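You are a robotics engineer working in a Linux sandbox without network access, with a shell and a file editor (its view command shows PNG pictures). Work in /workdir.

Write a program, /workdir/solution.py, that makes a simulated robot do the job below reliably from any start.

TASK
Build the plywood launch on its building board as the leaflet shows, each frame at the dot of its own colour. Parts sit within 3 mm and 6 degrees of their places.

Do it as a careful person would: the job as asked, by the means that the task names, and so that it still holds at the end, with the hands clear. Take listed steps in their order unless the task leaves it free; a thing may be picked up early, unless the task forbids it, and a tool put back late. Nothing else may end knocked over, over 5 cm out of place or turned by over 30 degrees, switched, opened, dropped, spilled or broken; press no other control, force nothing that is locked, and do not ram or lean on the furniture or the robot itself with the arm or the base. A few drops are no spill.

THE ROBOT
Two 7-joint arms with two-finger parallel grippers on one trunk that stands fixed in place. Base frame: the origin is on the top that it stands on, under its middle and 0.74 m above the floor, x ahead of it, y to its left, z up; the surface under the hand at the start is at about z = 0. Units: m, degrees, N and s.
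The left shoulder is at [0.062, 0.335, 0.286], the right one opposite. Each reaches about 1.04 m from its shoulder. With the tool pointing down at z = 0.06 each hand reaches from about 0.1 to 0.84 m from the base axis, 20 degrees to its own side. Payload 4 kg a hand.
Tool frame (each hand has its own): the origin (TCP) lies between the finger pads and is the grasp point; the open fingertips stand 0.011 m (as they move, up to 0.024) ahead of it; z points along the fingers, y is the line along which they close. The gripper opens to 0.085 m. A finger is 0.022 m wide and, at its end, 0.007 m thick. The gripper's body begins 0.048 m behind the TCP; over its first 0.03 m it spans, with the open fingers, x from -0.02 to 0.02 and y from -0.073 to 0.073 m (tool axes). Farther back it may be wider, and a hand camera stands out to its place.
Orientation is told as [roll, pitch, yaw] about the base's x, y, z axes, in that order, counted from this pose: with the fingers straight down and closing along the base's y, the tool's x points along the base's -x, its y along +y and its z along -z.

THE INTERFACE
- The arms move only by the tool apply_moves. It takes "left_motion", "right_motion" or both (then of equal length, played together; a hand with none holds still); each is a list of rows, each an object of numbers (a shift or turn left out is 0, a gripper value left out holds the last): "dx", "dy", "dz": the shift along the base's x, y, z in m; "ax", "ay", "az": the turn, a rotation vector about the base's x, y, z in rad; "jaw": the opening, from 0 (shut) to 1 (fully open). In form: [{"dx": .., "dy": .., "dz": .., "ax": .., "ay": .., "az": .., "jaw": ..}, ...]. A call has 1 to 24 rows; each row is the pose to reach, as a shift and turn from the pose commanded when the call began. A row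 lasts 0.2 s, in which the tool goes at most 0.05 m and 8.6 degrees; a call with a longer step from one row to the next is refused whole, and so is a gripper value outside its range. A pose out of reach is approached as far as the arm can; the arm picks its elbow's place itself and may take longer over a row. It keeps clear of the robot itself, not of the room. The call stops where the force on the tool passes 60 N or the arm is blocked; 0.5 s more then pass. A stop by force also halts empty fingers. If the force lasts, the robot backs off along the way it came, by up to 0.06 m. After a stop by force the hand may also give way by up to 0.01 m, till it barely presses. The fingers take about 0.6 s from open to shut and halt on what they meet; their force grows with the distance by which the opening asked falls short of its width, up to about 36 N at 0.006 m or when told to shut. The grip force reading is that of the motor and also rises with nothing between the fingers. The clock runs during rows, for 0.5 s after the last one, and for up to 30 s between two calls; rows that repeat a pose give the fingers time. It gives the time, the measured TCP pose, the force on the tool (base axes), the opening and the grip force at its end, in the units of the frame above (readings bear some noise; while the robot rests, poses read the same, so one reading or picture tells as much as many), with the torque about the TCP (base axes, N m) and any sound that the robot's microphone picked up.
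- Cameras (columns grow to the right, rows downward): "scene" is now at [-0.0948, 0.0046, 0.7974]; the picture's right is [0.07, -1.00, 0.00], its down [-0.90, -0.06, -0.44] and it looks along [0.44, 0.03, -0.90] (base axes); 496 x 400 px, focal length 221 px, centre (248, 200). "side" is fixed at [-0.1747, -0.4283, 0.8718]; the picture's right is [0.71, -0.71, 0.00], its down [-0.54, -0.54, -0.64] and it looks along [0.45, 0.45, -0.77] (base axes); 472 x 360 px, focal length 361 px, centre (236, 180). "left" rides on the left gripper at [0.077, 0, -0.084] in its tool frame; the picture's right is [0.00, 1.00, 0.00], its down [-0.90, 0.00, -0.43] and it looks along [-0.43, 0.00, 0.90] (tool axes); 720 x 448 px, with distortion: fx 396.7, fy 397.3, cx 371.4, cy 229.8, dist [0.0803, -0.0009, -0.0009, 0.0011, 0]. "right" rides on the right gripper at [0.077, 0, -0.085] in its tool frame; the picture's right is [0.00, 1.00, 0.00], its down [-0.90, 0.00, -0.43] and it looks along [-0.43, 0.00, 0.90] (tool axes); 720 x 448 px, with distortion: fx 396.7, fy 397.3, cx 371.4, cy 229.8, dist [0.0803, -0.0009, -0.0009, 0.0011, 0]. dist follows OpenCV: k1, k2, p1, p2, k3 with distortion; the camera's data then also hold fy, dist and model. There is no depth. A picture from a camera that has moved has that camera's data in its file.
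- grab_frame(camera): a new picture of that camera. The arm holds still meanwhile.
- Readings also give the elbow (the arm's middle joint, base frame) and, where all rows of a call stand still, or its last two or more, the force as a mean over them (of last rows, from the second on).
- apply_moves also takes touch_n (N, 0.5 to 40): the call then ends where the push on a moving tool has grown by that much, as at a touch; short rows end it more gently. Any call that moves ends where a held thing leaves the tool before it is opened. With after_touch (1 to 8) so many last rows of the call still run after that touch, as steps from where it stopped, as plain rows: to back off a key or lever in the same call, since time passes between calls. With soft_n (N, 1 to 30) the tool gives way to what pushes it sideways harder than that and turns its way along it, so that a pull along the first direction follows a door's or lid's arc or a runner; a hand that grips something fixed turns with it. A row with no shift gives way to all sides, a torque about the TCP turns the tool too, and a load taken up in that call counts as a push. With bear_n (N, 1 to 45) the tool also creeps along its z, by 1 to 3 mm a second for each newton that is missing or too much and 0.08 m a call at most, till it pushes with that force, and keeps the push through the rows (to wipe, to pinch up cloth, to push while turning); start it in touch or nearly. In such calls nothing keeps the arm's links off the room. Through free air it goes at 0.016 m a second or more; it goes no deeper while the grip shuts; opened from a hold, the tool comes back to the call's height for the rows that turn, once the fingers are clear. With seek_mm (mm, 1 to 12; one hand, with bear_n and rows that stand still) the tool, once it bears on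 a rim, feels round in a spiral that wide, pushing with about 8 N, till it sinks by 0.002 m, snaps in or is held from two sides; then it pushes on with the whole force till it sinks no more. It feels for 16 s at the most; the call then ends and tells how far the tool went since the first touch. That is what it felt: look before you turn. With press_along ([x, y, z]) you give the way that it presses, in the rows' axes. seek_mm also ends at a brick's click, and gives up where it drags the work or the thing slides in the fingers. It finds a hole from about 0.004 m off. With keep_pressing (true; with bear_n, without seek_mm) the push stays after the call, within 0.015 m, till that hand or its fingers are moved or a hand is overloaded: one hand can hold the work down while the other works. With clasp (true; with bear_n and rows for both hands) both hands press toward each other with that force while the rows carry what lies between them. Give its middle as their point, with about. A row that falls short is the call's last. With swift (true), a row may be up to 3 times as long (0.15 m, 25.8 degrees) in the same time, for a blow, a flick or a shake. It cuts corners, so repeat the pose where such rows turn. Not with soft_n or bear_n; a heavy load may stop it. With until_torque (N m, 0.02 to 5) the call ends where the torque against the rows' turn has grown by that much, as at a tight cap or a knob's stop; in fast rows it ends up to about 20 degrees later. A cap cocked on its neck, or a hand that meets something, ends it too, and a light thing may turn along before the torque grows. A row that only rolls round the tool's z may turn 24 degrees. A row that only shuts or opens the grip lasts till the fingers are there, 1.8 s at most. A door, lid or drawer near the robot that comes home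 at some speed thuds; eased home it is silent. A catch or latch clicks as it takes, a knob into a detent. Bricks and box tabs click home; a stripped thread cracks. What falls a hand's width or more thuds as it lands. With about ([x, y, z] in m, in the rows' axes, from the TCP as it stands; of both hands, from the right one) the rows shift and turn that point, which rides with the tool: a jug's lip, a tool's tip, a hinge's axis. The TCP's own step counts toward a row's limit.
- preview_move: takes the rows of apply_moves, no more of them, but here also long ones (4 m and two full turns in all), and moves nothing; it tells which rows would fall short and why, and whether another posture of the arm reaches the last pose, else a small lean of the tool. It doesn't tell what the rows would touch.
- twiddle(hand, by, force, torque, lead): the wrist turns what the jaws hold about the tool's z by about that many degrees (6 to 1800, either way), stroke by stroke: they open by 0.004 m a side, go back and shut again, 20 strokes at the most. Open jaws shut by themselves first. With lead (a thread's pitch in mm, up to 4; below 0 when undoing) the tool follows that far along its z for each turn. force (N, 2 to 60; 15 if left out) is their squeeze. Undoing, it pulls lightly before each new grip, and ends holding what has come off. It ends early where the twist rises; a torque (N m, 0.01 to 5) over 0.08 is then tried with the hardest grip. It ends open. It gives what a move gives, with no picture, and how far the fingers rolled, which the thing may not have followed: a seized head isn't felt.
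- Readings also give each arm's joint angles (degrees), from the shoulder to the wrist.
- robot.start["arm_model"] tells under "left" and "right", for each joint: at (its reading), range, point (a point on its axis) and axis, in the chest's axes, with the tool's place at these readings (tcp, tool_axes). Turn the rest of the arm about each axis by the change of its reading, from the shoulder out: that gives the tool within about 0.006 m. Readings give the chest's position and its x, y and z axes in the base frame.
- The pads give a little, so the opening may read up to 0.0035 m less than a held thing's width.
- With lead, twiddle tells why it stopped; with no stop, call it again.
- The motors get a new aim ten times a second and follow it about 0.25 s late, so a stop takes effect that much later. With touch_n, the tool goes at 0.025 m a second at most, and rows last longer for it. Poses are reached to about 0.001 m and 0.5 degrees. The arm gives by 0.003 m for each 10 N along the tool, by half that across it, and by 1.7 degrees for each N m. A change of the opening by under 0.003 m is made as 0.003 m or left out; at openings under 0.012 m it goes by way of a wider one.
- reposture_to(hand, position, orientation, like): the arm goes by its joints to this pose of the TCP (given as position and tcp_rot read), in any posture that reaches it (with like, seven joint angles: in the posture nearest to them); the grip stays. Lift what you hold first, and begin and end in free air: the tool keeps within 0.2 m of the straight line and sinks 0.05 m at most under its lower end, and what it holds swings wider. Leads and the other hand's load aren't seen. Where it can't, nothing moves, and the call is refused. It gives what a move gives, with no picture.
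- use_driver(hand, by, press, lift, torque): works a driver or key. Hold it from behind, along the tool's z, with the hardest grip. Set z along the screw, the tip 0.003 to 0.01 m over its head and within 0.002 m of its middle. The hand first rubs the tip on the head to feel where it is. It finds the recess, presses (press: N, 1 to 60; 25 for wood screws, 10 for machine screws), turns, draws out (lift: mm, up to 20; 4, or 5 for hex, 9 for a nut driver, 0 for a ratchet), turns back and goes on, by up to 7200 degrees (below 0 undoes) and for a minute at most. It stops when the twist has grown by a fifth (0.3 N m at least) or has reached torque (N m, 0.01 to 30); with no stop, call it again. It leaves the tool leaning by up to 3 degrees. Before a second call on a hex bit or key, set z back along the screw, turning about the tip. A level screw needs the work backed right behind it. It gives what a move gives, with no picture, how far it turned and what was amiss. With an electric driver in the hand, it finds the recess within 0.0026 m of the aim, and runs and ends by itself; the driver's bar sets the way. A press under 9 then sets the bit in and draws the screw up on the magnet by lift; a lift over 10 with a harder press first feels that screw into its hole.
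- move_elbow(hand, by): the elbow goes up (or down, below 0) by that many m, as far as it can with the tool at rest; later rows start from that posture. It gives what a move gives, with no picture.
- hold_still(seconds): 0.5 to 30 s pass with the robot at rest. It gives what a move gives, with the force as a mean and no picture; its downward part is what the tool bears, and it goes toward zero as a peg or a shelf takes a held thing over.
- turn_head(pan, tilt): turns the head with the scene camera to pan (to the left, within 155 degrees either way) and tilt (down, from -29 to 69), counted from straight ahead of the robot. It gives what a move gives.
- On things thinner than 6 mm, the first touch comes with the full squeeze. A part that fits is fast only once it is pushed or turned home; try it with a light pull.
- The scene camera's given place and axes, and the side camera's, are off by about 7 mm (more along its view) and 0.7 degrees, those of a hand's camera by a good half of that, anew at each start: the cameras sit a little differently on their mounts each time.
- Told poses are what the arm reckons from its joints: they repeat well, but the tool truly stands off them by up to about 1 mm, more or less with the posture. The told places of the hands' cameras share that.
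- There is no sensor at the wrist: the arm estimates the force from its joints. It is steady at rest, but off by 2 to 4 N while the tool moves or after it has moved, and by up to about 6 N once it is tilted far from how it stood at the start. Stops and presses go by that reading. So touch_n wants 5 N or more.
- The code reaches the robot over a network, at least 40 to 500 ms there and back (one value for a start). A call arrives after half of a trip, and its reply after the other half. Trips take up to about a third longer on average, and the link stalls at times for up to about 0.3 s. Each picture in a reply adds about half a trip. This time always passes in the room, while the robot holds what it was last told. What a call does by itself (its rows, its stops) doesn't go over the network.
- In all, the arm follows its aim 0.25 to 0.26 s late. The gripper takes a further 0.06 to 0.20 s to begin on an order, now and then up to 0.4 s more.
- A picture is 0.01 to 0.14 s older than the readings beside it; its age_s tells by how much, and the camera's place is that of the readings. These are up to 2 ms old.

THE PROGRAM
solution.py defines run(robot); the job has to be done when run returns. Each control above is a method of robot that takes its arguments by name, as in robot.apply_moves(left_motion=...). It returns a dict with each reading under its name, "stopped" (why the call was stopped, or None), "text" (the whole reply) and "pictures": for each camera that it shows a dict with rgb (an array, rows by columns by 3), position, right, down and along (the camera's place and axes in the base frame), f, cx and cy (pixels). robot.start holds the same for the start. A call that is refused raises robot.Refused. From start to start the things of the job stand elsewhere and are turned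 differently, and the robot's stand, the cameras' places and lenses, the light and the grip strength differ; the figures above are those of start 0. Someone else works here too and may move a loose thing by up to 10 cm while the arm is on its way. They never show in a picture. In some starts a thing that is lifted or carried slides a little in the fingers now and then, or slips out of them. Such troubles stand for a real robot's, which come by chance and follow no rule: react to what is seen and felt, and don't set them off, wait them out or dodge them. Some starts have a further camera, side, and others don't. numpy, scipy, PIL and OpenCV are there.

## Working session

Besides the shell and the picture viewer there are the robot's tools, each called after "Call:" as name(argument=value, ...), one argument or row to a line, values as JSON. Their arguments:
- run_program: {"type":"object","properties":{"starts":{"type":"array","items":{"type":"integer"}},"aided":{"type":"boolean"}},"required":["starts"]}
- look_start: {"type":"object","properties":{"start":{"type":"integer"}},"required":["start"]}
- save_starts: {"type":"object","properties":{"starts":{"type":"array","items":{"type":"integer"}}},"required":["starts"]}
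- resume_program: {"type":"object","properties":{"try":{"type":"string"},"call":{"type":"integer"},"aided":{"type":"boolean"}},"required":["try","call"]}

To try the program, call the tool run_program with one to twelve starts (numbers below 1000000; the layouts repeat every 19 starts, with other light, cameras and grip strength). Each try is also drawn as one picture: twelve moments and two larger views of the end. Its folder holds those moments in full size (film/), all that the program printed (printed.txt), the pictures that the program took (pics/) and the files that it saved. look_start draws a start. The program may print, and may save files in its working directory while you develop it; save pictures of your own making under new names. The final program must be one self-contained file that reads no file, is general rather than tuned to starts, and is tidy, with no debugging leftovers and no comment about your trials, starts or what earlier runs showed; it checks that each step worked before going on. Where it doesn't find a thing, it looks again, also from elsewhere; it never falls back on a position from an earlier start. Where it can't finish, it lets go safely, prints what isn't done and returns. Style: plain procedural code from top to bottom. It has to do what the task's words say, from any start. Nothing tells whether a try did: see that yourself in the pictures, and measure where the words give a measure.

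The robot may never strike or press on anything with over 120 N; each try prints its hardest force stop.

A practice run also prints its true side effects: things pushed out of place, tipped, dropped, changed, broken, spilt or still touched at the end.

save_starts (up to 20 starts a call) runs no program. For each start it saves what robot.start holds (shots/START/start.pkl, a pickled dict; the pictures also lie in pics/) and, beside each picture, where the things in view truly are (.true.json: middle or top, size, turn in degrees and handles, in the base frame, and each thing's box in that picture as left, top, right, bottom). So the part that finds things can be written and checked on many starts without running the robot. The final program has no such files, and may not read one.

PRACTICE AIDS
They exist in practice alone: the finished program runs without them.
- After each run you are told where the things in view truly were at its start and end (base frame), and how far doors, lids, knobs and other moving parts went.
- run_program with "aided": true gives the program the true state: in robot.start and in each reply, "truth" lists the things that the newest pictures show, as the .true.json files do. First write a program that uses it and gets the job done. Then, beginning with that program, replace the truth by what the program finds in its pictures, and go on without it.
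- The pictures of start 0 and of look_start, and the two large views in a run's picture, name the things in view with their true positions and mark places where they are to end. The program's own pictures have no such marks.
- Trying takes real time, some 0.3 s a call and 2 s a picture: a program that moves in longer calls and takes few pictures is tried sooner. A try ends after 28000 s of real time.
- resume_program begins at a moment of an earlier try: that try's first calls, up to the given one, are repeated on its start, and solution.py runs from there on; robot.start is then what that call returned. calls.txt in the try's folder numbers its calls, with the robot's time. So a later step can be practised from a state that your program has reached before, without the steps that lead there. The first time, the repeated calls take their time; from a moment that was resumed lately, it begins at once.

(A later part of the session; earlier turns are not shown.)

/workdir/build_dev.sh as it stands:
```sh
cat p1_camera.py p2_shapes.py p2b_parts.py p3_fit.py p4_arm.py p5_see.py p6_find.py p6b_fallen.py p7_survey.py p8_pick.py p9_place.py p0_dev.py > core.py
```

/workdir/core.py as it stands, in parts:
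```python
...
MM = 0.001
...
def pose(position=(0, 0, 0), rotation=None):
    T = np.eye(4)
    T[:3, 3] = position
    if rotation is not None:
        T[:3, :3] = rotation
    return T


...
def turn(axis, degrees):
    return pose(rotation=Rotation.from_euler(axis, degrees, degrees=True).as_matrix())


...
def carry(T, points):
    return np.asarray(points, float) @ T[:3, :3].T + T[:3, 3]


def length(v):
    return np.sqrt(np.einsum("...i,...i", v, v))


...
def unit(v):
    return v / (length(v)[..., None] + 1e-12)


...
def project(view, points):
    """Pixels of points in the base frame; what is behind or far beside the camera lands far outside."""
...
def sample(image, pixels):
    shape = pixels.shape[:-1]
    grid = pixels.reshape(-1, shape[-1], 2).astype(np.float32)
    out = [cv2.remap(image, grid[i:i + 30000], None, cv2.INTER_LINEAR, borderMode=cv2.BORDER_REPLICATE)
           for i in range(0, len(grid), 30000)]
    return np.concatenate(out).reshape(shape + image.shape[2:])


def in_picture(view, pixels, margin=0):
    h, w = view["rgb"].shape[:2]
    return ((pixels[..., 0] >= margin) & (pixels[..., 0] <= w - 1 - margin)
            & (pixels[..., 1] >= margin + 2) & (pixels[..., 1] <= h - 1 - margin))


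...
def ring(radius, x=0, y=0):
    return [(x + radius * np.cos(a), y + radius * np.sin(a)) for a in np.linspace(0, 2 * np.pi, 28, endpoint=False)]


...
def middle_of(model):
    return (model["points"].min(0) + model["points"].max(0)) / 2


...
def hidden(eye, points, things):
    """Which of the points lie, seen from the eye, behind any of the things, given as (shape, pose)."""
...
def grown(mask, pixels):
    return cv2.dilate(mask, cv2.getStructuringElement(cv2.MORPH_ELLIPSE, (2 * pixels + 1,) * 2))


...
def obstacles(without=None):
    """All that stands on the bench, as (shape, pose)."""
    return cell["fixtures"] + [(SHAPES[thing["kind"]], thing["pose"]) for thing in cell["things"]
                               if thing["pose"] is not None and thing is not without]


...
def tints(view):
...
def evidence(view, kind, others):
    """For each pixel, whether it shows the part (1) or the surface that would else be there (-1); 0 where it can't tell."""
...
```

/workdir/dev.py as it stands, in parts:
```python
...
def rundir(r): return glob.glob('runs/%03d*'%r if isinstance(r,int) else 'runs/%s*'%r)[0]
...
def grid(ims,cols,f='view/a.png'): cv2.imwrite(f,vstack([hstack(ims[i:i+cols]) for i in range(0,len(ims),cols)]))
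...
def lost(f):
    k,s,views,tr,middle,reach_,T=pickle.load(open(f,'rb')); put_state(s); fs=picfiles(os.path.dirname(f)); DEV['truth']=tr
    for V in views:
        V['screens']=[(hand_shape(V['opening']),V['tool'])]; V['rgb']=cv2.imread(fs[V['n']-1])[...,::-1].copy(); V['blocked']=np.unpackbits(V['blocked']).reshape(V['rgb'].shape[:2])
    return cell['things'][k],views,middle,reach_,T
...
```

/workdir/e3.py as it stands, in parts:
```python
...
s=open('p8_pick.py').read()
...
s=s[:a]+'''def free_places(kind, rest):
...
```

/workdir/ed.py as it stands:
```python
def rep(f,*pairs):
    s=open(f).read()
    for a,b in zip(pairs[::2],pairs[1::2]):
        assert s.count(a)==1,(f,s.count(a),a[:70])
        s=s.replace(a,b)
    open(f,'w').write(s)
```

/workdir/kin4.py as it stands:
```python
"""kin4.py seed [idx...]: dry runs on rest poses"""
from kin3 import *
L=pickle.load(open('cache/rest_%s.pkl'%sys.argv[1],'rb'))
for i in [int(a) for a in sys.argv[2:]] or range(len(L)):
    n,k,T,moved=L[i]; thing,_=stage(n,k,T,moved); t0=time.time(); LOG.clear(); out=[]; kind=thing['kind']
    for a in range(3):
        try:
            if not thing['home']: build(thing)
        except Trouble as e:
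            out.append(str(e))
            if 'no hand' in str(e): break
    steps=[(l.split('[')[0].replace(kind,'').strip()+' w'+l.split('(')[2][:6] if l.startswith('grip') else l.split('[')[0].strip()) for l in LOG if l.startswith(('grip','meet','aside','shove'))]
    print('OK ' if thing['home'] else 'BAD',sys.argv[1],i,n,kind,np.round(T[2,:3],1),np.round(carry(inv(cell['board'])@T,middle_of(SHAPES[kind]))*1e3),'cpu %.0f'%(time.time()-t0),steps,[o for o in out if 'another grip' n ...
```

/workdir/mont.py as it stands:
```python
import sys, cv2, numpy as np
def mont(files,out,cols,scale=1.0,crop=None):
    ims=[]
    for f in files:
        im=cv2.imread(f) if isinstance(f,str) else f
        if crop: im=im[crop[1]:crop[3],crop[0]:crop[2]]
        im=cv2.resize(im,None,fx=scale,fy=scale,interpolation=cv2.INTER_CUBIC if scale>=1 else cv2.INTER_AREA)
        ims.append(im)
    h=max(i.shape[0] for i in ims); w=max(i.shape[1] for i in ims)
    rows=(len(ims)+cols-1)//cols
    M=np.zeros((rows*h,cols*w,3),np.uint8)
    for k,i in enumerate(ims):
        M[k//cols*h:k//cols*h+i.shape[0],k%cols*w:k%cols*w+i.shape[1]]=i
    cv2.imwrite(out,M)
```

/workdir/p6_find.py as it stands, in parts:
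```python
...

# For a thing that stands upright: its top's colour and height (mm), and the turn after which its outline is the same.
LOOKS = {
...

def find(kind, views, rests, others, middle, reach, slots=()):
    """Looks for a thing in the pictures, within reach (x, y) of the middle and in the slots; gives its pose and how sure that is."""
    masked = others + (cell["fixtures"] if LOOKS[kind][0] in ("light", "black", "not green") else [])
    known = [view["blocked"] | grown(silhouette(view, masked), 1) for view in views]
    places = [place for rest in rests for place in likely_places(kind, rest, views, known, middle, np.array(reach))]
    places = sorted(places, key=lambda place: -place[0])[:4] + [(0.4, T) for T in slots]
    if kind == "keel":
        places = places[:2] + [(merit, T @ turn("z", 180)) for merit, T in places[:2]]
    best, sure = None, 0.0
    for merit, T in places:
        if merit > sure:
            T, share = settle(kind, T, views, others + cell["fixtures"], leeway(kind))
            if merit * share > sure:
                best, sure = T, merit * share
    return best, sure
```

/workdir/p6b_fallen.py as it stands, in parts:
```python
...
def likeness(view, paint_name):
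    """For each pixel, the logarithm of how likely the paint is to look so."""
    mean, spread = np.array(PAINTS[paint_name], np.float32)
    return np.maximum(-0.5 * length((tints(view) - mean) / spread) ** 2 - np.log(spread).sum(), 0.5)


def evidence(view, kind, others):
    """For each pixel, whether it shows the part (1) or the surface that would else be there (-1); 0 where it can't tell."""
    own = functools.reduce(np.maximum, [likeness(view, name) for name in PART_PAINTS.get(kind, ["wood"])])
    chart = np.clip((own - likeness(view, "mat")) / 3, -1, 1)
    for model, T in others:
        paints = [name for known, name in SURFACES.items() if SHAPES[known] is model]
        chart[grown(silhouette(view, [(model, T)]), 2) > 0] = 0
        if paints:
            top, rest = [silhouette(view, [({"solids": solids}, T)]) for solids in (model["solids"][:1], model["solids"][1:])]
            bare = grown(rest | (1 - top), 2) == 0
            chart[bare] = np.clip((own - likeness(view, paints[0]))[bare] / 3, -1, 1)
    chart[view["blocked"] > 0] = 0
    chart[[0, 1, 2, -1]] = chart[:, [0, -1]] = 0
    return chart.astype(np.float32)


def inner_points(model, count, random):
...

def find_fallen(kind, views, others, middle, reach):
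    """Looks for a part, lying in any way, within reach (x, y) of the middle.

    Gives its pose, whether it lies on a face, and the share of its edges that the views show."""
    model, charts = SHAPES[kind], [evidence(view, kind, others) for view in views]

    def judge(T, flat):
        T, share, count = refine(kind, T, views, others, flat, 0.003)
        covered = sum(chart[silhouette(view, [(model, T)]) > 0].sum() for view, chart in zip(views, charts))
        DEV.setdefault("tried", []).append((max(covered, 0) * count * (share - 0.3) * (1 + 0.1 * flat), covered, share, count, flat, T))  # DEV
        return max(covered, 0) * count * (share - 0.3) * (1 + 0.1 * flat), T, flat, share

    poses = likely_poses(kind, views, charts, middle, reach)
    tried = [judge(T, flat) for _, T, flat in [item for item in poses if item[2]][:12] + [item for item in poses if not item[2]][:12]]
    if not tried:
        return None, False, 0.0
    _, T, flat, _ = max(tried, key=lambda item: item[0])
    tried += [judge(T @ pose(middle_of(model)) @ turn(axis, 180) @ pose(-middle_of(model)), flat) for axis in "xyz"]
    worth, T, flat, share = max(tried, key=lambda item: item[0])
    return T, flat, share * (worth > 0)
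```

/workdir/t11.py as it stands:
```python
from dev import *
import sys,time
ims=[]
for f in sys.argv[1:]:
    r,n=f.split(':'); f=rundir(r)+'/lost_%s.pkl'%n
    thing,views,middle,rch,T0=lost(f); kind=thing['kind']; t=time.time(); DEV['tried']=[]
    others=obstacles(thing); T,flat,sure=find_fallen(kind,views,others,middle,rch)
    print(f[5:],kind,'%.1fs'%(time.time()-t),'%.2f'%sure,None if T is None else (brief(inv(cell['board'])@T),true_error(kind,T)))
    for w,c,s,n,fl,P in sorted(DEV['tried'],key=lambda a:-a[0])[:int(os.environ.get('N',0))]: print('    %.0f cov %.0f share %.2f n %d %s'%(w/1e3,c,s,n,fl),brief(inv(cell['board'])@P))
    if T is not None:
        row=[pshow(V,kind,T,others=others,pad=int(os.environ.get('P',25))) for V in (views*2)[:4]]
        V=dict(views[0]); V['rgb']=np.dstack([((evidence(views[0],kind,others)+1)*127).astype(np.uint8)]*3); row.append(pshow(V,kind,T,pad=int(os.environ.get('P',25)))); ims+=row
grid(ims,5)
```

```bash
cd /workdir && grep -vE "  view|  held|dump|watch" runs/018_start59/notes.txt | awk '$1>560 && $1<1130' | cut -c1-175 | grep -vE "miss|down|shut" | head -70; P=40 python3 t11.py 018_start59:26 018_start59:27 018_start59:41 018_start60:8
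```

```text
 561 1616 === part 6 purple frame call 561 real 1283
 561 1616 grip purple frame left cost 3.7 [-0.0 -4.1 81.0 | 0.0 -15.0 90.0] (np.float64(0.004), np.float64(0.02))
 564 1630 close purple frame 0.82 [-0.7 0.6 0.1 | 0.0 -0.0 0.4] true-est [1.9 -0.2 -0.2 | -0.2]
 566 1631 close purple frame 0.83 [-0.1 -0.1 0.1 | 0.0 0.0 -0.3] true-est [1.8 -0.0 -0.2 | 0.1]
 588 1666  in None [0.3 0.4 0.3 | 0.3 0.2 0.2] [2.0, 0.6, 7.9]
 590 1666  gap 0.3
 594 1672  done purple frame [-0.1 0.4 0.3 | 0.4 0.0 0.4] 0.84 true-est [0.8 -0.9 -0.2 | -0.2]
 595 1678 === part 7 saddle call 595 real 1326
 595 1678 grip saddle right cost 1.6 [-4.1 0.0 33.9 | 0.0 15.0 180.0] (np.float64(0.0238), np.float64(0.0398))
 600 1694 close saddle 0.78 [-1.4 -2.0 -0.4 | 0.0 0.1 -0.5] true-est [-0.6 -0.1 0.5 | 0.6]
 602 1695 close saddle 0.8 [0.4 0.2 -0.2 | -0.0 -0.0 -0.0] true-est [-0.4 -0.4 0.7 | 0.6]
 609 1704 DROP saddle 0.17 [-4.4 -149.0 76.0 | -12.9 -4.7 -156.6]
 610 1706 LOST None 0.0356 [136.4 151.7 108.6 | 166.4 -19.3 116.6]
 611 1707 then None 0.0356
 611 1707 TROUBLE the saddle slipped out of the fingers
 627 1754 fallen saddle True 0.81 [-14.9 -125.5 0.4 | -0.0 0.0 156.6]
 643 1807 closer saddle True 0.61 ('[-14.1 -124.4 -1.3 | -0.0 -0.1 -23.6]', 'true-est [-0.2 -0.2 1.2 | 0.7]')
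 643 1807 grip saddle right cost 0.7 [0.0 0.0 31.8 | 0.0 0.0 0.0] (np.float64(0.0238), np.float64(0.0398))
 646 1824 close saddle 0.74 [-0.2 0.7 -0.3 | -0.0 0.1 0.9] true-est [-0.8 -0.1 0.2 | -0.1]
 648 1825 close saddle 0.79 [0.3 -0.1 -0.4 | -0.1 0.1 -0.1] true-est [-0.7 0.1 0.7 | -0.1]
 662 1846 SHORT 12.3 mm 0.8 deg t: 1845.5
 662 1846 TROUBLE the right hand didn't get there (out of reach)
 663 1849 aside saddle [90.0 -120.0 -0.0 | 0.0 0.0 0.0]
 664 1851 SHORT 12.7 mm 0.6 deg t: 1851.1
 664 1851 TROUBLE the right hand didn't get there (out of reach)
 664 1851 aside saddle [90.0 -120.0 -0.0 | 0.0 0.0 0.0]
 686 1906 fallen saddle True 0.69 [86.3 -120.8 0.3 | 0.0 0.0 -179.3]
 697 1945 closer saddle True 0.89 ('[86.7 -121.0 0.2 | 0.1 -0.0 0.5]', 'true-est [1.6 -0.5 -0.2 | 0.6]')
 697 1945 grip saddle left cost 0.8 [0.0 0.0 31.8 | 0.0 0.0 180.0] (np.float64(0.0238), np.float64(0.0398))
 700 1965 close saddle 0.92 [-0.5 0.2 -0.3 | -0.0 -0.1 -0.0] true-est [1.4 -1.0 0.3 | 0.7]
 702 1966 close saddle 0.89 [0.4 -0.1 -0.1 | -0.1 -0.1 -0.4] true-est [1.5 -0.6 0.4 | 1.0]
 718 1994 SHORT 11.4 mm 1.1 deg t: 1994.0
 718 1994 TROUBLE the left hand didn't get there (out of reach)
 721 2007 aside saddle [90.0 -120.0 -0.0 | 0.0 0.0 180.0]
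 722 2009 SHORT 11.5 mm 1.4 deg t: 2009.0
 722 2009 TROUBLE the left hand didn't get there (out of reach)
 722 2009 SKIP saddle
 722 2009 === part 8 saddle call 722 real 1484
 722 2009 aside saddle [90.0 -120.0 -0.0 | 0.0 0.0 180.0]
 743 2075 fallen saddle True 0.71 [91.9 -120.8 0.1 | -0.0 -0.0 1.0]
 757 2129 closer saddle True 0.8 ('[92.4 -120.9 0.3 | 0.0 -0.0 0.7]', 'true-est [1.6 -0.7 -0.4 | 0.5]')
 757 2129 grip saddle left cost 1.0 [0.0 0.0 31.8 | 0.0 0.0 0.0] (np.float64(0.0238), np.float64(0.0398))
 761 2149 close saddle 0.88 [0.7 -0.8 -0.2 | 0.0 0.0 0.2] true-est [1.2 -0.4 0.2 | 0.4]
 763 2150 close saddle 0.83 [-0.1 -0.0 0.1 | 0.0 0.1 0.0] true-est [1.3 -0.4 0.1 | 0.3]
 770 2164 DROP saddle 0.93 [110.5 12.9 104.7 | 3.3 -2.6 -170.9]
 771 2166 LOST None 0.0356 [304.3 44.0 136.6 | 176.7 2.5 -81.2]
 772 2167 then None 0.0356
 772 2167 TROUBLE the saddle slipped out of the fingers
 786 2204 fallen saddle True 0.52 [185.4 95.1 26.9 | -179.9 -0.1 24.5]
 801 2274 closer saddle False 0.65 ('[186.4 96.2 25.0 | -170.1 -5.3 24.2]', 'true-est [2.8 -0.2 -25.0 | -0.1]')
 801 2274 grip saddle right cost 12.4 [13.6 -0.0 -18.1 | 180.0 -15.0 -0.0] (np.float64(0.023600000000000003), np.float64(0.0396))
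 804 2303 close saddle 0.95 [0.0 -0.9 -2.7 | 0.9 1.1 0.1] true-est [2.5 -0.5 -27.8 | 0.2]
 806 2305 close saddle 0.9 [0.1 -0.5 -1.9 | 1.3 -0.2 0.0] true-est [2.6 -0.4 -27.2 | -0.0]
 811 2311 meet 1.2 [0.0 0.0 38.8 | 0.0 0.0 180.0] 0.0238 [352.5 48.8 249.0 | -26.2 -68.6 12.8] [-48.  53.  -7. 137. -59.  85.  -3.] [ 13.  30.   0. 111. -76.  77. 130.]
 851 2382  in None [0.5 -0.3 -0.3 | 0.0 -0.3 -0.3] [3.2, -0.3, 6.3]
 853 2382  gap 0.3
 857 2388  done saddle [1.4 -0.1 0.0 | 0.3 -0.5 -0.2] 0.85 true-est [0.9 -0.4 -0.0 | 0.3]
 858 2394 === part 9 stringer call 858 real 1679
 858 2394 grip stringer left cost 1.6 [-4.1 0.0 33.0 | 0.0 -15.0 0.0] (np.float64(0.004), np.float64(0.02))
 861 2401 close stringer 1.0 [0.2 -0.7 1.8 | 0.0 0.2 -0.2] true-est [-0.3 0.2 -1.9 | 0.4]
 863 2403 close stringer 1.0 [-0.5 0.1 0.5 | -0.0 0.3 -0.0] true-est [-0.7 0.3 -2.4 | 0.4]
 884 2439  in stopped in row 10  [-0.9 -0.6 2.7 | 0.2 -0.1 -0.2] [2.6, -1.0, 4.5]
 886 2439  gap 2.4
 890 2444  done stringer [-0.1 -0.3 3.6 | 0.3 2.0 0.1] 0.94 true-est [1.0 -1.0 -4.6 | 0.1]
 890 2444 TROUBLE the stringer doesn't seem to sit in its place
 905 2493 fallen stringer False 0.42 [104.9 -13.9 63.6 | 64.1 3.1 0.0]
 917 2557 closer stringer False 0.39 ('[96.0 -36.0 36.3 | 88.8 17.8 -179.8]', 'true-est [14.7 -4.9 21.7 | 0.0]')
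 942 2633 fallen stringer False 0.53 [99.8 -27.0 61.8 | -32.1 1.9 0.1]
 953 2704 closer stringer False 0.4 ('[105.7 -35.8 37.0 | 88.1 17.3 179.9]', 'true-est [14.6 4.8 21.0 | 0.3]')
 978 2778 fallen stringer True 0.0 [157.0 -2.1 8.0 | -90.0 -0.0 -11.0]
018_start59/lost_26.pkl stringer 25.2s 0.38 ('[106.7 -34.8 73.3 | 90.0 -0.1 -179.6]', 'true-est [13.6 5.8 -15.3 | -0.2]')
018_start59/lost_27.pkl stringer 16.9s 0.37 ('[98.1 -35.9 31.7 | 86.6 14.0 -179.8]', 'true-est [14.6 -2.8 26.3 | -0.1]')
018_start59/lost_41.pkl stringer 21.4s 0.65 ('[282.8 315.4 1.5 | -90.0 -0.0 -101.5]', 'true-est [-1.1 -7.2 -1.5 | 0.6]')
018_start60/lost_8.pkl stringer 26.5s 0.94 ('[67.0 -129.4 2.1 | -90.0 0.2 -165.3]', 'true-est [-8.4 -0.8 -2.1 | 0.3]')
```

View /workdir/view/a.png

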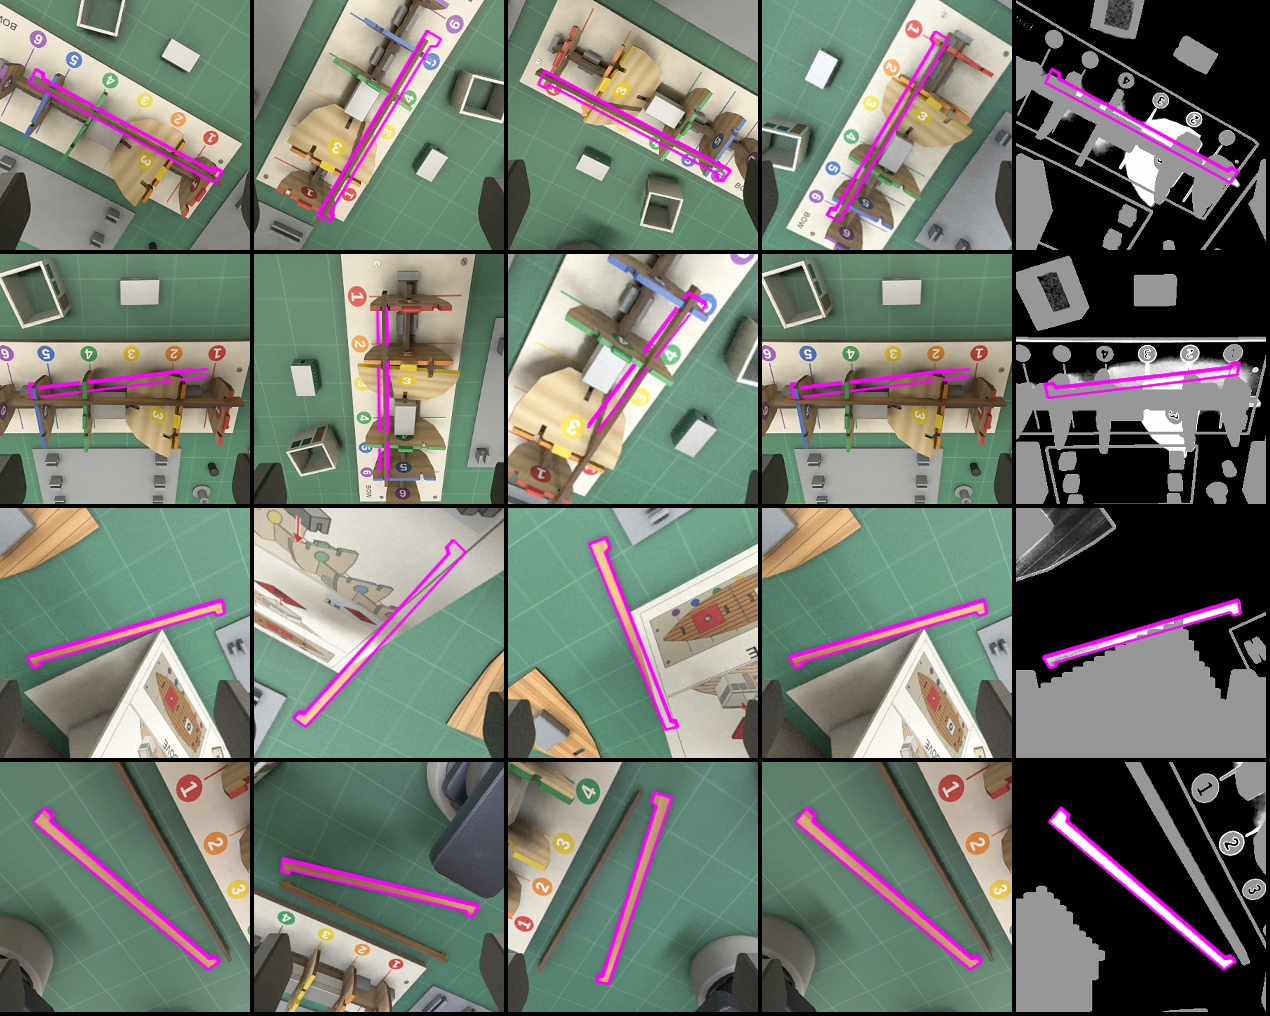

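```bash
cd /workdir && grep -A12 -E "^ *(662|664|718|722) .*SHORT" runs/018_start59/notes.txt | grep -vE "^ *[0-9]+ +[0-9]+ [^S]" | cut -c1-200 | head -40; grep -E "^ *(65[6-9]|66[0-4]|71[6-9]|72[0-2])\b" runs/018_start59/calls.txt | cut -c1-260;  grep -vE "dump" runs/018_start59/notes.txt | awk '$1>648 && $1<664' | cut -c1-175
```

```text
 662 1846 SHORT 12.3 mm 0.8 deg t: 1845.5
left_position: [0.3799, -0.0092, 0.2227]
left_tcp_rot: [-0.1, -19.9, 135.3]
left_wrist_force: [3.6, -0.1, 2.0]
left_torque: [-0.21, 0.43, 0.12]
left_opening: 0.0848
left_gripper_force: 0.0
left_joint angles: [36.9, 41.7, -18.8, 66.7, 9.6, 93.1, -9.8]
left_elbow: [0.2859, 0.167, 0.6009]
rig
 664 1851 SHORT 12.7 mm 0.6 deg t: 1851.1
left_position: [0.3303, 0.4358, 0.3005]
left_tcp_rot: [0.2, 0.0, 179.9]
left_wrist_force: [1.8, -1.2, 1.2]
left_torque: [0.02, 0.16, 0.15]
left_opening: 0.0848
left_gripper_force: 0.0
left_joint angles: [-18.8, -1.2, 3.0, 109.1, -0.1, 72.2, 22.0]
left_elbow: [0.0501, 0.3321, 0.707]
right_p
--
 718 1994 SHORT 11.4 mm 1.1 deg t: 1994.0
left_position: [0.2909, 0.0756, 0.0922]
left_tcp_rot: [-0.6, 1.1, 90.1]
left_wrist_force: [3.2, -8.3, 20.3]
left_torque: [-0.08, 0.72, 0.28]
left_opening: 0.0241
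left_gripper_force: 34.5
left_joint angles: [45.9, 24.3, -1.8, 124.2, 0.9, 30.3, 41.6]
left_elbow: [0.184, 0.209, 0.669]
right_p
 722 2009 SHORT 11.5 mm 1.4 deg t: 2009.0
left_position: [0.2889, 0.0821, 0.1576]
left_tcp_rot: [-0.2, 0.1, 90.2]
left_wrist_force: [2.2, -0.2, 0.1]
left_torque: [-0.03, 0.27, 0.1]
left_opening: 0.0241
left_gripper_force: 34.3
left_joint angles: [45.2, 16.0, -2.4, 119.3, 1.0, 44.6, 41.6]
left_elbow: [0.1448, 0.252, 0.6901]
656 1836.8 s apply_moves
657 1837.9 s apply_moves
658 1841.4 s reposture_to
659 1841.5 s grab_frame
660 1841.8 s grab_frame
661 1844.0 s apply_moves
662 1845.5 s apply_moves
663 1849.0 s reposture_to
664 1851.1 s apply_moves
716 1990.3 s grab_frame
717 1992.4 s apply_moves
718 1994.0 s apply_moves
719 1998.5 s reposture_to
720 2004.9 s reposture_to
721 2006.9 s reposture_to
722 2009.0 s apply_moves
 650 1828 down None [-0.7 1.1 0.3 | 0.2 -0.1 0.1] [-1.5, 0.6, 0.3]
 651 1830 shut 0.0241 33.8 [-1.3, 0.9, 0.1]
 657 1838 watch [164.2 90.8 222.5 | 0.0 -20.0 -134.8] 8.2
 660 1841   view left [-0.6 -0.3  0.9  1.8  1.8  2.9] 0.74 700
 660 1841   view right [ 0.8 -0.5 -0.9 -3.   0.9 -0.8] 0.66 700
 660 1841   held [ 0.9 -0.9 -1.6 -3.6 21.7  3.6] 0.81 236 true-est [1.0 -0.5 -0.3 | 0.5]
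 662 1846 SHORT 12.3 mm 0.8 deg t: 1845.5
 662 1846 TROUBLE the right hand didn't get there (out of reach)
 663 1849 aside saddle [90.0 -120.0 -0.0 | 0.0 0.0 0.0]
```

```bash
cd /workdir && grep -h -B3 -A3 -iE "left the tool|leaves the tool" runs/018_start59/notes.txt | cut -c1-260 | head -40; grep -h "LOST" runs/01[0-8]*/notes.txt | cut -c1-100 | awk '{$1="";$2="";print}' | cut -c1-60 | grep -v "LOST None 0.0[1-9]" | head -30; cat /tmp/k1.txt /tmp/k2.txt | wc -l;  grep -h BAD /tmp/k1.txt /tmp/k2.txt | cut -c1-170
```

```text
left_joint angles: [-13.6, -1.5, 7.9, 109.5, 0.3, 72.0, 21.2]
left_elbow: [0.0491, 0.333, 0.7061]
right_
1300 3919 TROUBLE the right hand didn't get there (stopped (right hand): the held thing left the tool; the commanded pose is now the measured one)
1312 3960 fallen aft deck True 0.87 [414.3 106.6 -0.7 | 0.0 0.0 6.7]
1312 3960 dump 44
1324 4008 closer aft deck True 0.8 ('[414.6 106.6 -0.4 | 0.2 0.1 6.8]', 'true-est [-0.0 -0.9 0.5 | 0.4]')
  LOST stopped in row 4 ( 0.0244 [665.7 -218.0 53.0 | -179.4
  LOST stopped in row 3 ( 0.0092 [635.1 -287.9 53.5 | 180.0 
  LOST stopped in row 2 ( 0.0012 [170.1 -41.0 103.4 | 179.9 
  LOST stopped (right hand): the held thing left the tool; t
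  LOST stopped (left hand): the held thing left the tool; th
  LOST stopped (right hand): the held thing left the tool; t
  LOST stopped (left hand): the held thing left the tool; th
48
BAD 1 17 3 bollard [-0.5 -0.8  0.1] [212.  78.   6.] cpu 6 [] ['no hand can get at the bollard']
BAD 1 18 18 mast [-1.  -0.3  0. ] [67. 89.  4.] cpu 1 [] ['no hand can get at the mast']
BAD 1 21 4 orange frame [-1.  -0.   0.2] [-55.  -6.  11.] cpu 2 [] ['no hand can get at the orange frame']
BAD 1 23 4 green frame [-0.9  0.   0.4] [-47. -18.  18.] cpu 2 [] ['no hand can get at the green frame']
BAD 2 2 6 orange frame [1. 0. 0.] [-19. 107.   2.] cpu 1 [] ['no hand can get at the orange frame']
BAD 2 8 11 saddle [ 1. -0. -0.] [128. -26.  32.] cpu 4 [] ['no hand can get at the saddle']
```

```bash
cd /workdir && cat > t15.py <<'E'
from dev import *
import sys
ims=[]
for f in sys.argv[1:]:
    r,n=f.split(':'); thing,views,middle,rch,T0=lost(rundir(r)+'/lost_%s.pkl'%n); others=obstacles(thing)
    for V in views[:2]:
        L=cv2.GaussianBlur(tints(V)[...,2],(0,0),1.0); g=np.hypot(*[cv2.Scharr(L,-1,dx,1-dx,scale=1/32) for dx in (0,1)])
        ims+=[cv2.resize(a,None,fx=.6,fy=.6,interpolation=cv2.INTER_AREA) for a in (V['rgb'][...,::-1],np.dstack([np.clip(g/.04*255,0,255).astype(np.uint8)]*3),np.dstack([((evidence(V,thing['kind'],others)+1)*127).astype(np.uint8)]*3))]
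grid(ims,3)
E
python3 t15.py 018_start62:14 018_start63:13
```

```text
(no output)
```

View /workdir/view/a.png

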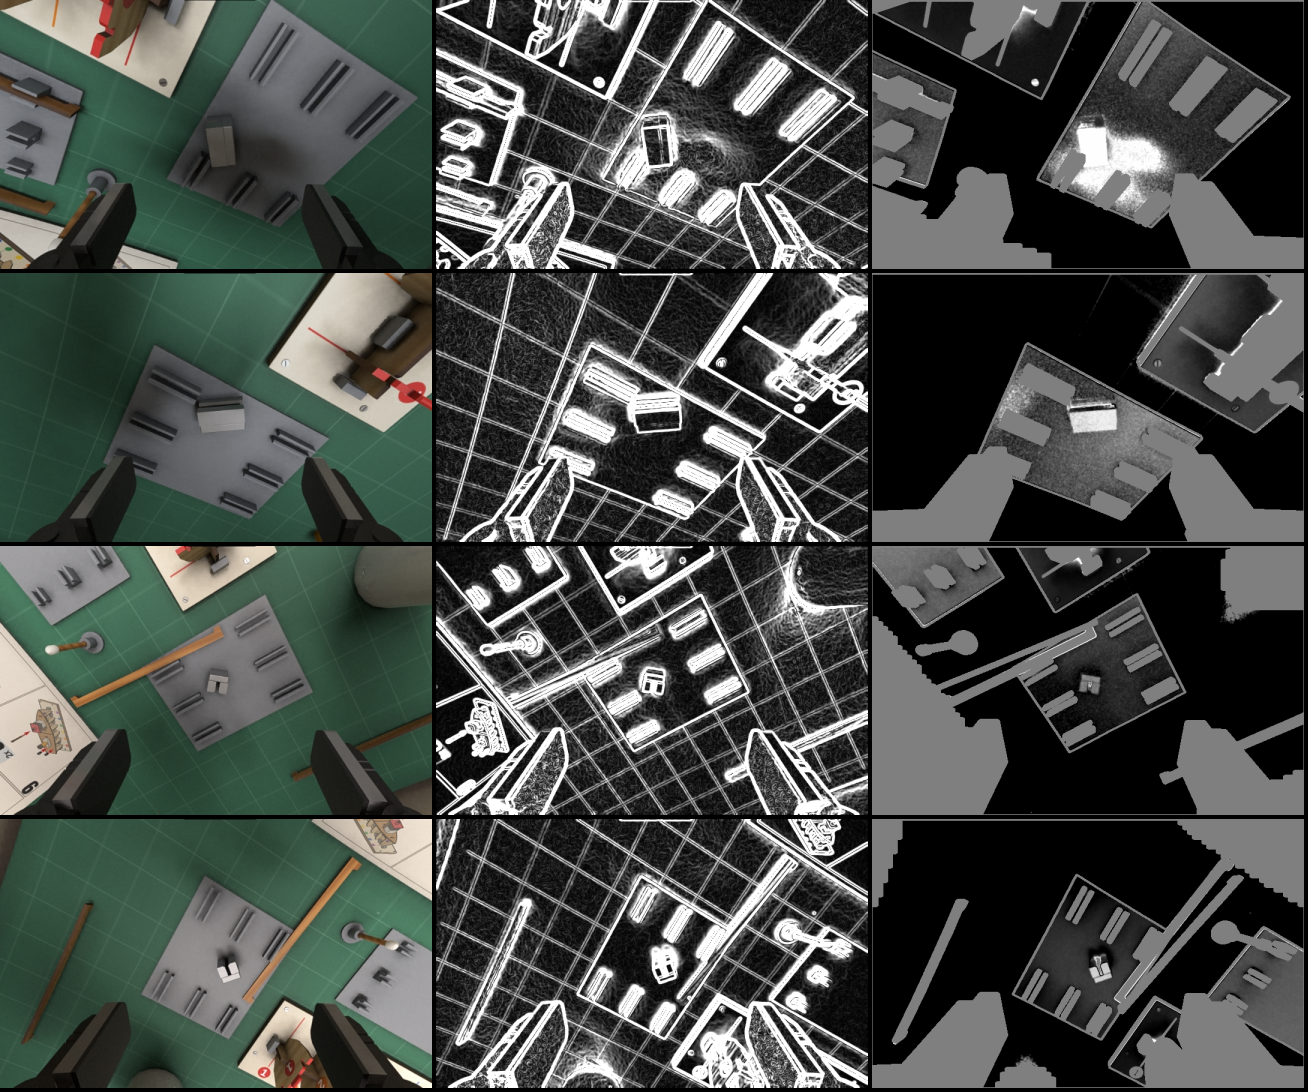

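```bash
cd /workdir && pkill -f kin4.py; cat /tmp/k1.txt /tmp/k2.txt | wc -l;  grep -h BAD /tmp/k1.txt /tmp/k2.txt | cut -c1-170; cp p*.py old/; python3 - <<'E'
from ed import rep
rep('p6_find.py','''# For a thing that stands upright:''','''# The redness and blueness of the frames' dots.
DOTS = {"red": (1.0, -0.16), "orange": (0.48, -0.65), "yellow": (0.18, -1.2), "green": (-0.45, -0.5), "blue": (-0.36, 0.58), "purple": (0.5, 0.63)}

# For a thing that stands upright:''',
'''def find(kind, views''','''def wrong_dot(kind, T, views, screens):
    """Whether the thing is a frame and the views show a dot of another colour than its own at this pose."""
    shades = []
    for view, side in itertools.product(views, (1, -1) if kind.endswith("frame") else ()):
        eye, points = view["pose"][:3, 3], carry(T, np.array([(2.1 * side, y, z) for y, z in ring(7.3, 0, 43)]) * MM)
        if side * T[:3, 0] @ unit(eye - points[0]) > 0.25 and length(eye - points[0]) < 0.55:
            pixels = project(view, points)
            seen = in_picture(view, pixels, 3) & ~hidden(eye, points, screens + view["screens"])
            shades += list(sample(tints(view), pixels[None])[0, seen, :2])
    return len(shades) > 10 and min(DOTS, key=lambda colour: length(np.median(shades, 0) - DOTS[colour])) != kind.split()[0]


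def find(kind, views''',
'''            if merit * share > sure:
''','''            if merit * share > sure and not wrong_dot(kind, T, views, others):
''')
rep('p6b_fallen.py','''def evidence(view, kind, others):''','''def framed(view, area, gap):
    """The pixels of an area that lie on sharp edges, or between two that are less than the gap apart."""
    fine, coarse = [np.hypot(*np.gradient(cv2.GaussianBlur(tints(view)[..., 2], (0, 0), blur))) for blur in (0.7, 2.5)]
    sharp = (cv2.blur(fine - coarse, (2, 2)) > 0.015) & area
    return cv2.morphologyEx(sharp.astype(np.uint8), cv2.MORPH_CLOSE, np.ones((int(gap) | 1,) * 2)) > 0


def evidence(view, kind, others):''',
'''            chart[bare] = np.clip((own - likeness(view, paints[0]))[bare] / 3, -1, 1)
''','''            chart[bare] = np.clip((own - likeness(view, paints[0]))[bare] / 3, -1, 1)
            if (kind, paints[0]) == ("saddle", "grey"):
                inner = (grown(rest | (1 - top), 5) | view["blocked"]) == 0
                chart[inner] = np.where(framed(view, inner, 0.022 * view["K"][0, 0] / view["pose"][2, 3]), 1, -0.5)[inner]
                chart[bare & ~inner] = 0
''',
'''def find_fallen(kind, views, others, middle, reach):
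    """Looks for a part, lying in any way, within reach (x, y) of the middle.
''','''def find_fallen(kind, views, others, middle, reach, guesses):
    """Looks for a part, lying in any way, within reach (x, y) of the middle and at the guessed poses.
''',
'''    if not tried:
        return None, False, 0.0
''','''    tried += [judge(T, flat) for T, flat in guesses]
    if not tried:
        return None, False, 0.0
''',
'''    tried += [judge(T @ pose(middle_of(model)) @ turn(axis, 180) @ pose(-middle_of(model)), flat) for axis in "xyz"]
''','''    tried += [judge(T @ pose(middle_of(model)) @ turn(axis, 180) @ pose(-middle_of(model)), flat) for axis in "xyz"] + [judge(T, False)]
''')
E
sed -i 's/T,flat,sure=find_fallen(kind,views,others,middle,rch)/T,flat,sure=find_fallen(kind,views,others,middle,rch,G); G=[(T,flat)] if T is not None and os.environ.get("G") else []/; s/^ims=\[\]/ims=[]; G=[]/' t11.py; sh build_dev.sh; G=1 P=50 N=2 python3 t11.py 018_start62:13 018_start62:14 018_start63:13 018_start59:1 018_start59:2 018_start60:1 018_start60:2
```

```text
67
BAD 1 17 3 bollard [-0.5 -0.8  0.1] [212.  78.   6.] cpu 6 [] ['no hand can get at the bollard']
BAD 1 18 18 mast [-1.  -0.3  0. ] [67. 89.  4.] cpu 1 [] ['no hand can get at the mast']
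BAD 1 21 4 orange frame [-1.  -0.   0.2] [-55.  -6.  11.] cpu 2 [] ['no hand can get at the orange frame']
BAD 1 23 4 green frame [-0.9  0.   0.4] [-47. -18.  18.] cpu 2 [] ['no hand can get at the green frame']
BAD 1 35 17 bollard [-0.8  0.5  0.1] [193. -92.   6.] cpu 9 [] ['no hand can get at the bollard']
BAD 1 40 8 orange frame [-1. -0.  0.] [41. 47. 14.] cpu 2 [] ['no hand can get at the orange frame']
BAD 2 2 6 orange frame [1. 0. 0.] [-19. 107.   2.] cpu 1 [] ['no hand can get at the orange frame']
BAD 2 8 11 saddle [ 1. -0. -0.] [128. -26.  32.] cpu 4 [] ['no hand can get at the saddle']
BAD 2 16 15 bollard [1.  0.3 0.1] [322. 145.   6.] cpu 315 ['grip  right cost 34.8 w0.016)', 'aside bollard', 'grip  right cost 34.5 w0.016)', 'aside bollard', 'grip  rig
018_start62/lost_13.pkl saddle 6.8s 0.50 ('[-96.4 75.5 27.4 | -179.9 -0.0 -54.1]', 'true-est [1.3 -0.1 -23.4 | 0.1]')
    1842 cov 6246 share 0.50 n 1333 True [-96.4 75.5 27.4 | -179.9 -0.0 -54.1]
    1834 cov 6244 share 0.50 n 1333 True [-96.4 75.5 27.5 | 179.8 0.0 125.9]
018_start62/lost_14.pkl saddle 8.3s 0.54 ('[-96.1 76.1 6.1 | -0.4 -0.5 -54.2]', 'true-est [0.7 0.2 -2.1 | 0.2]')
    2165 cov 14226 share 0.54 n 636 False [-96.1 76.1 6.1 | -0.4 -0.5 -54.2]
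    2122 cov 14218 share 0.53 n 591 True [-96.0 76.4 5.9 | -0.0 -0.0 -54.5]
018_start63/lost_13.pkl saddle 10.3s 0.44 ('[-139.9 72.0 17.4 | -1.7 -10.5 -39.4]', 'true-est [-2.9 -3.5 -13.4 | 15.4]')
    254 cov 3909 share 0.44 n 450 False [-139.9 72.0 17.4 | -1.7 -10.5 -39.4]
    229 cov 4120 share 0.41 n 521 False [-135.4 69.6 14.7 | -1.0 21.1 139.8]
018_start59/lost_1.pkl yellow frame 18.0s 0.79 ('[102.8 -1.0 41.0 | -13.6 -28.0 -0.8]', 'true-est [9.8 15.0 -12.0 | -0.0]')
    9955 cov 12190 share 0.79 n 1671 False [102.8 -1.0 41.0 | -13.6 -28.0 -0.8]
    9955 cov 12190 share 0.79 n 1671 False [102.8 -1.0 41.0 | 13.6 28.0 179.2]
018_start59/lost_2.pkl yellow frame 17.8s 0.81 ('[103.2 -0.9 40.7 | 13.8 28.2 179.4]', 'true-est [9.6 15.4 -11.7 | -0.2]')
    11725 cov 14326 share 0.81 n 1612 False [103.2 -0.9 40.7 | 13.8 28.2 179.4]
    11715 cov 14326 share 0.81 n 1611 False [103.2 -0.9 40.7 | -13.8 -28.2 -0.6]
018_start60/lost_1.pkl keel 17.3s 0.83 ('[132.1 96.8 10.3 | 44.6 -2.5 -32.8]', 'true-est [-17.6 14.3 -7.4 | -0.2]')
    23685 cov 21435 share 0.83 n 2100 False [132.1 96.8 10.3 | 44.6 -2.5 -32.8]
    23636 cov 21429 share 0.83 n 2100 False [132.1 96.8 10.3 | 44.6 -2.5 -32.8]
018_start60/lost_2.pkl keel 24.7s 0.82 ('[132.1 97.0 10.5 | 44.6 -2.6 -32.9]', 'true-est [-17.8 14.3 -7.6 | -0.1]')
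    45723 cov 31382 share 0.82 n 2800 False [132.1 97.0 10.5 | 44.6 -2.6 -32.9]
    45691 cov 31381 share 0.82 n 2800 False [132.1 97.0 10.5 | 44.6 -2.6 -32.9]
```

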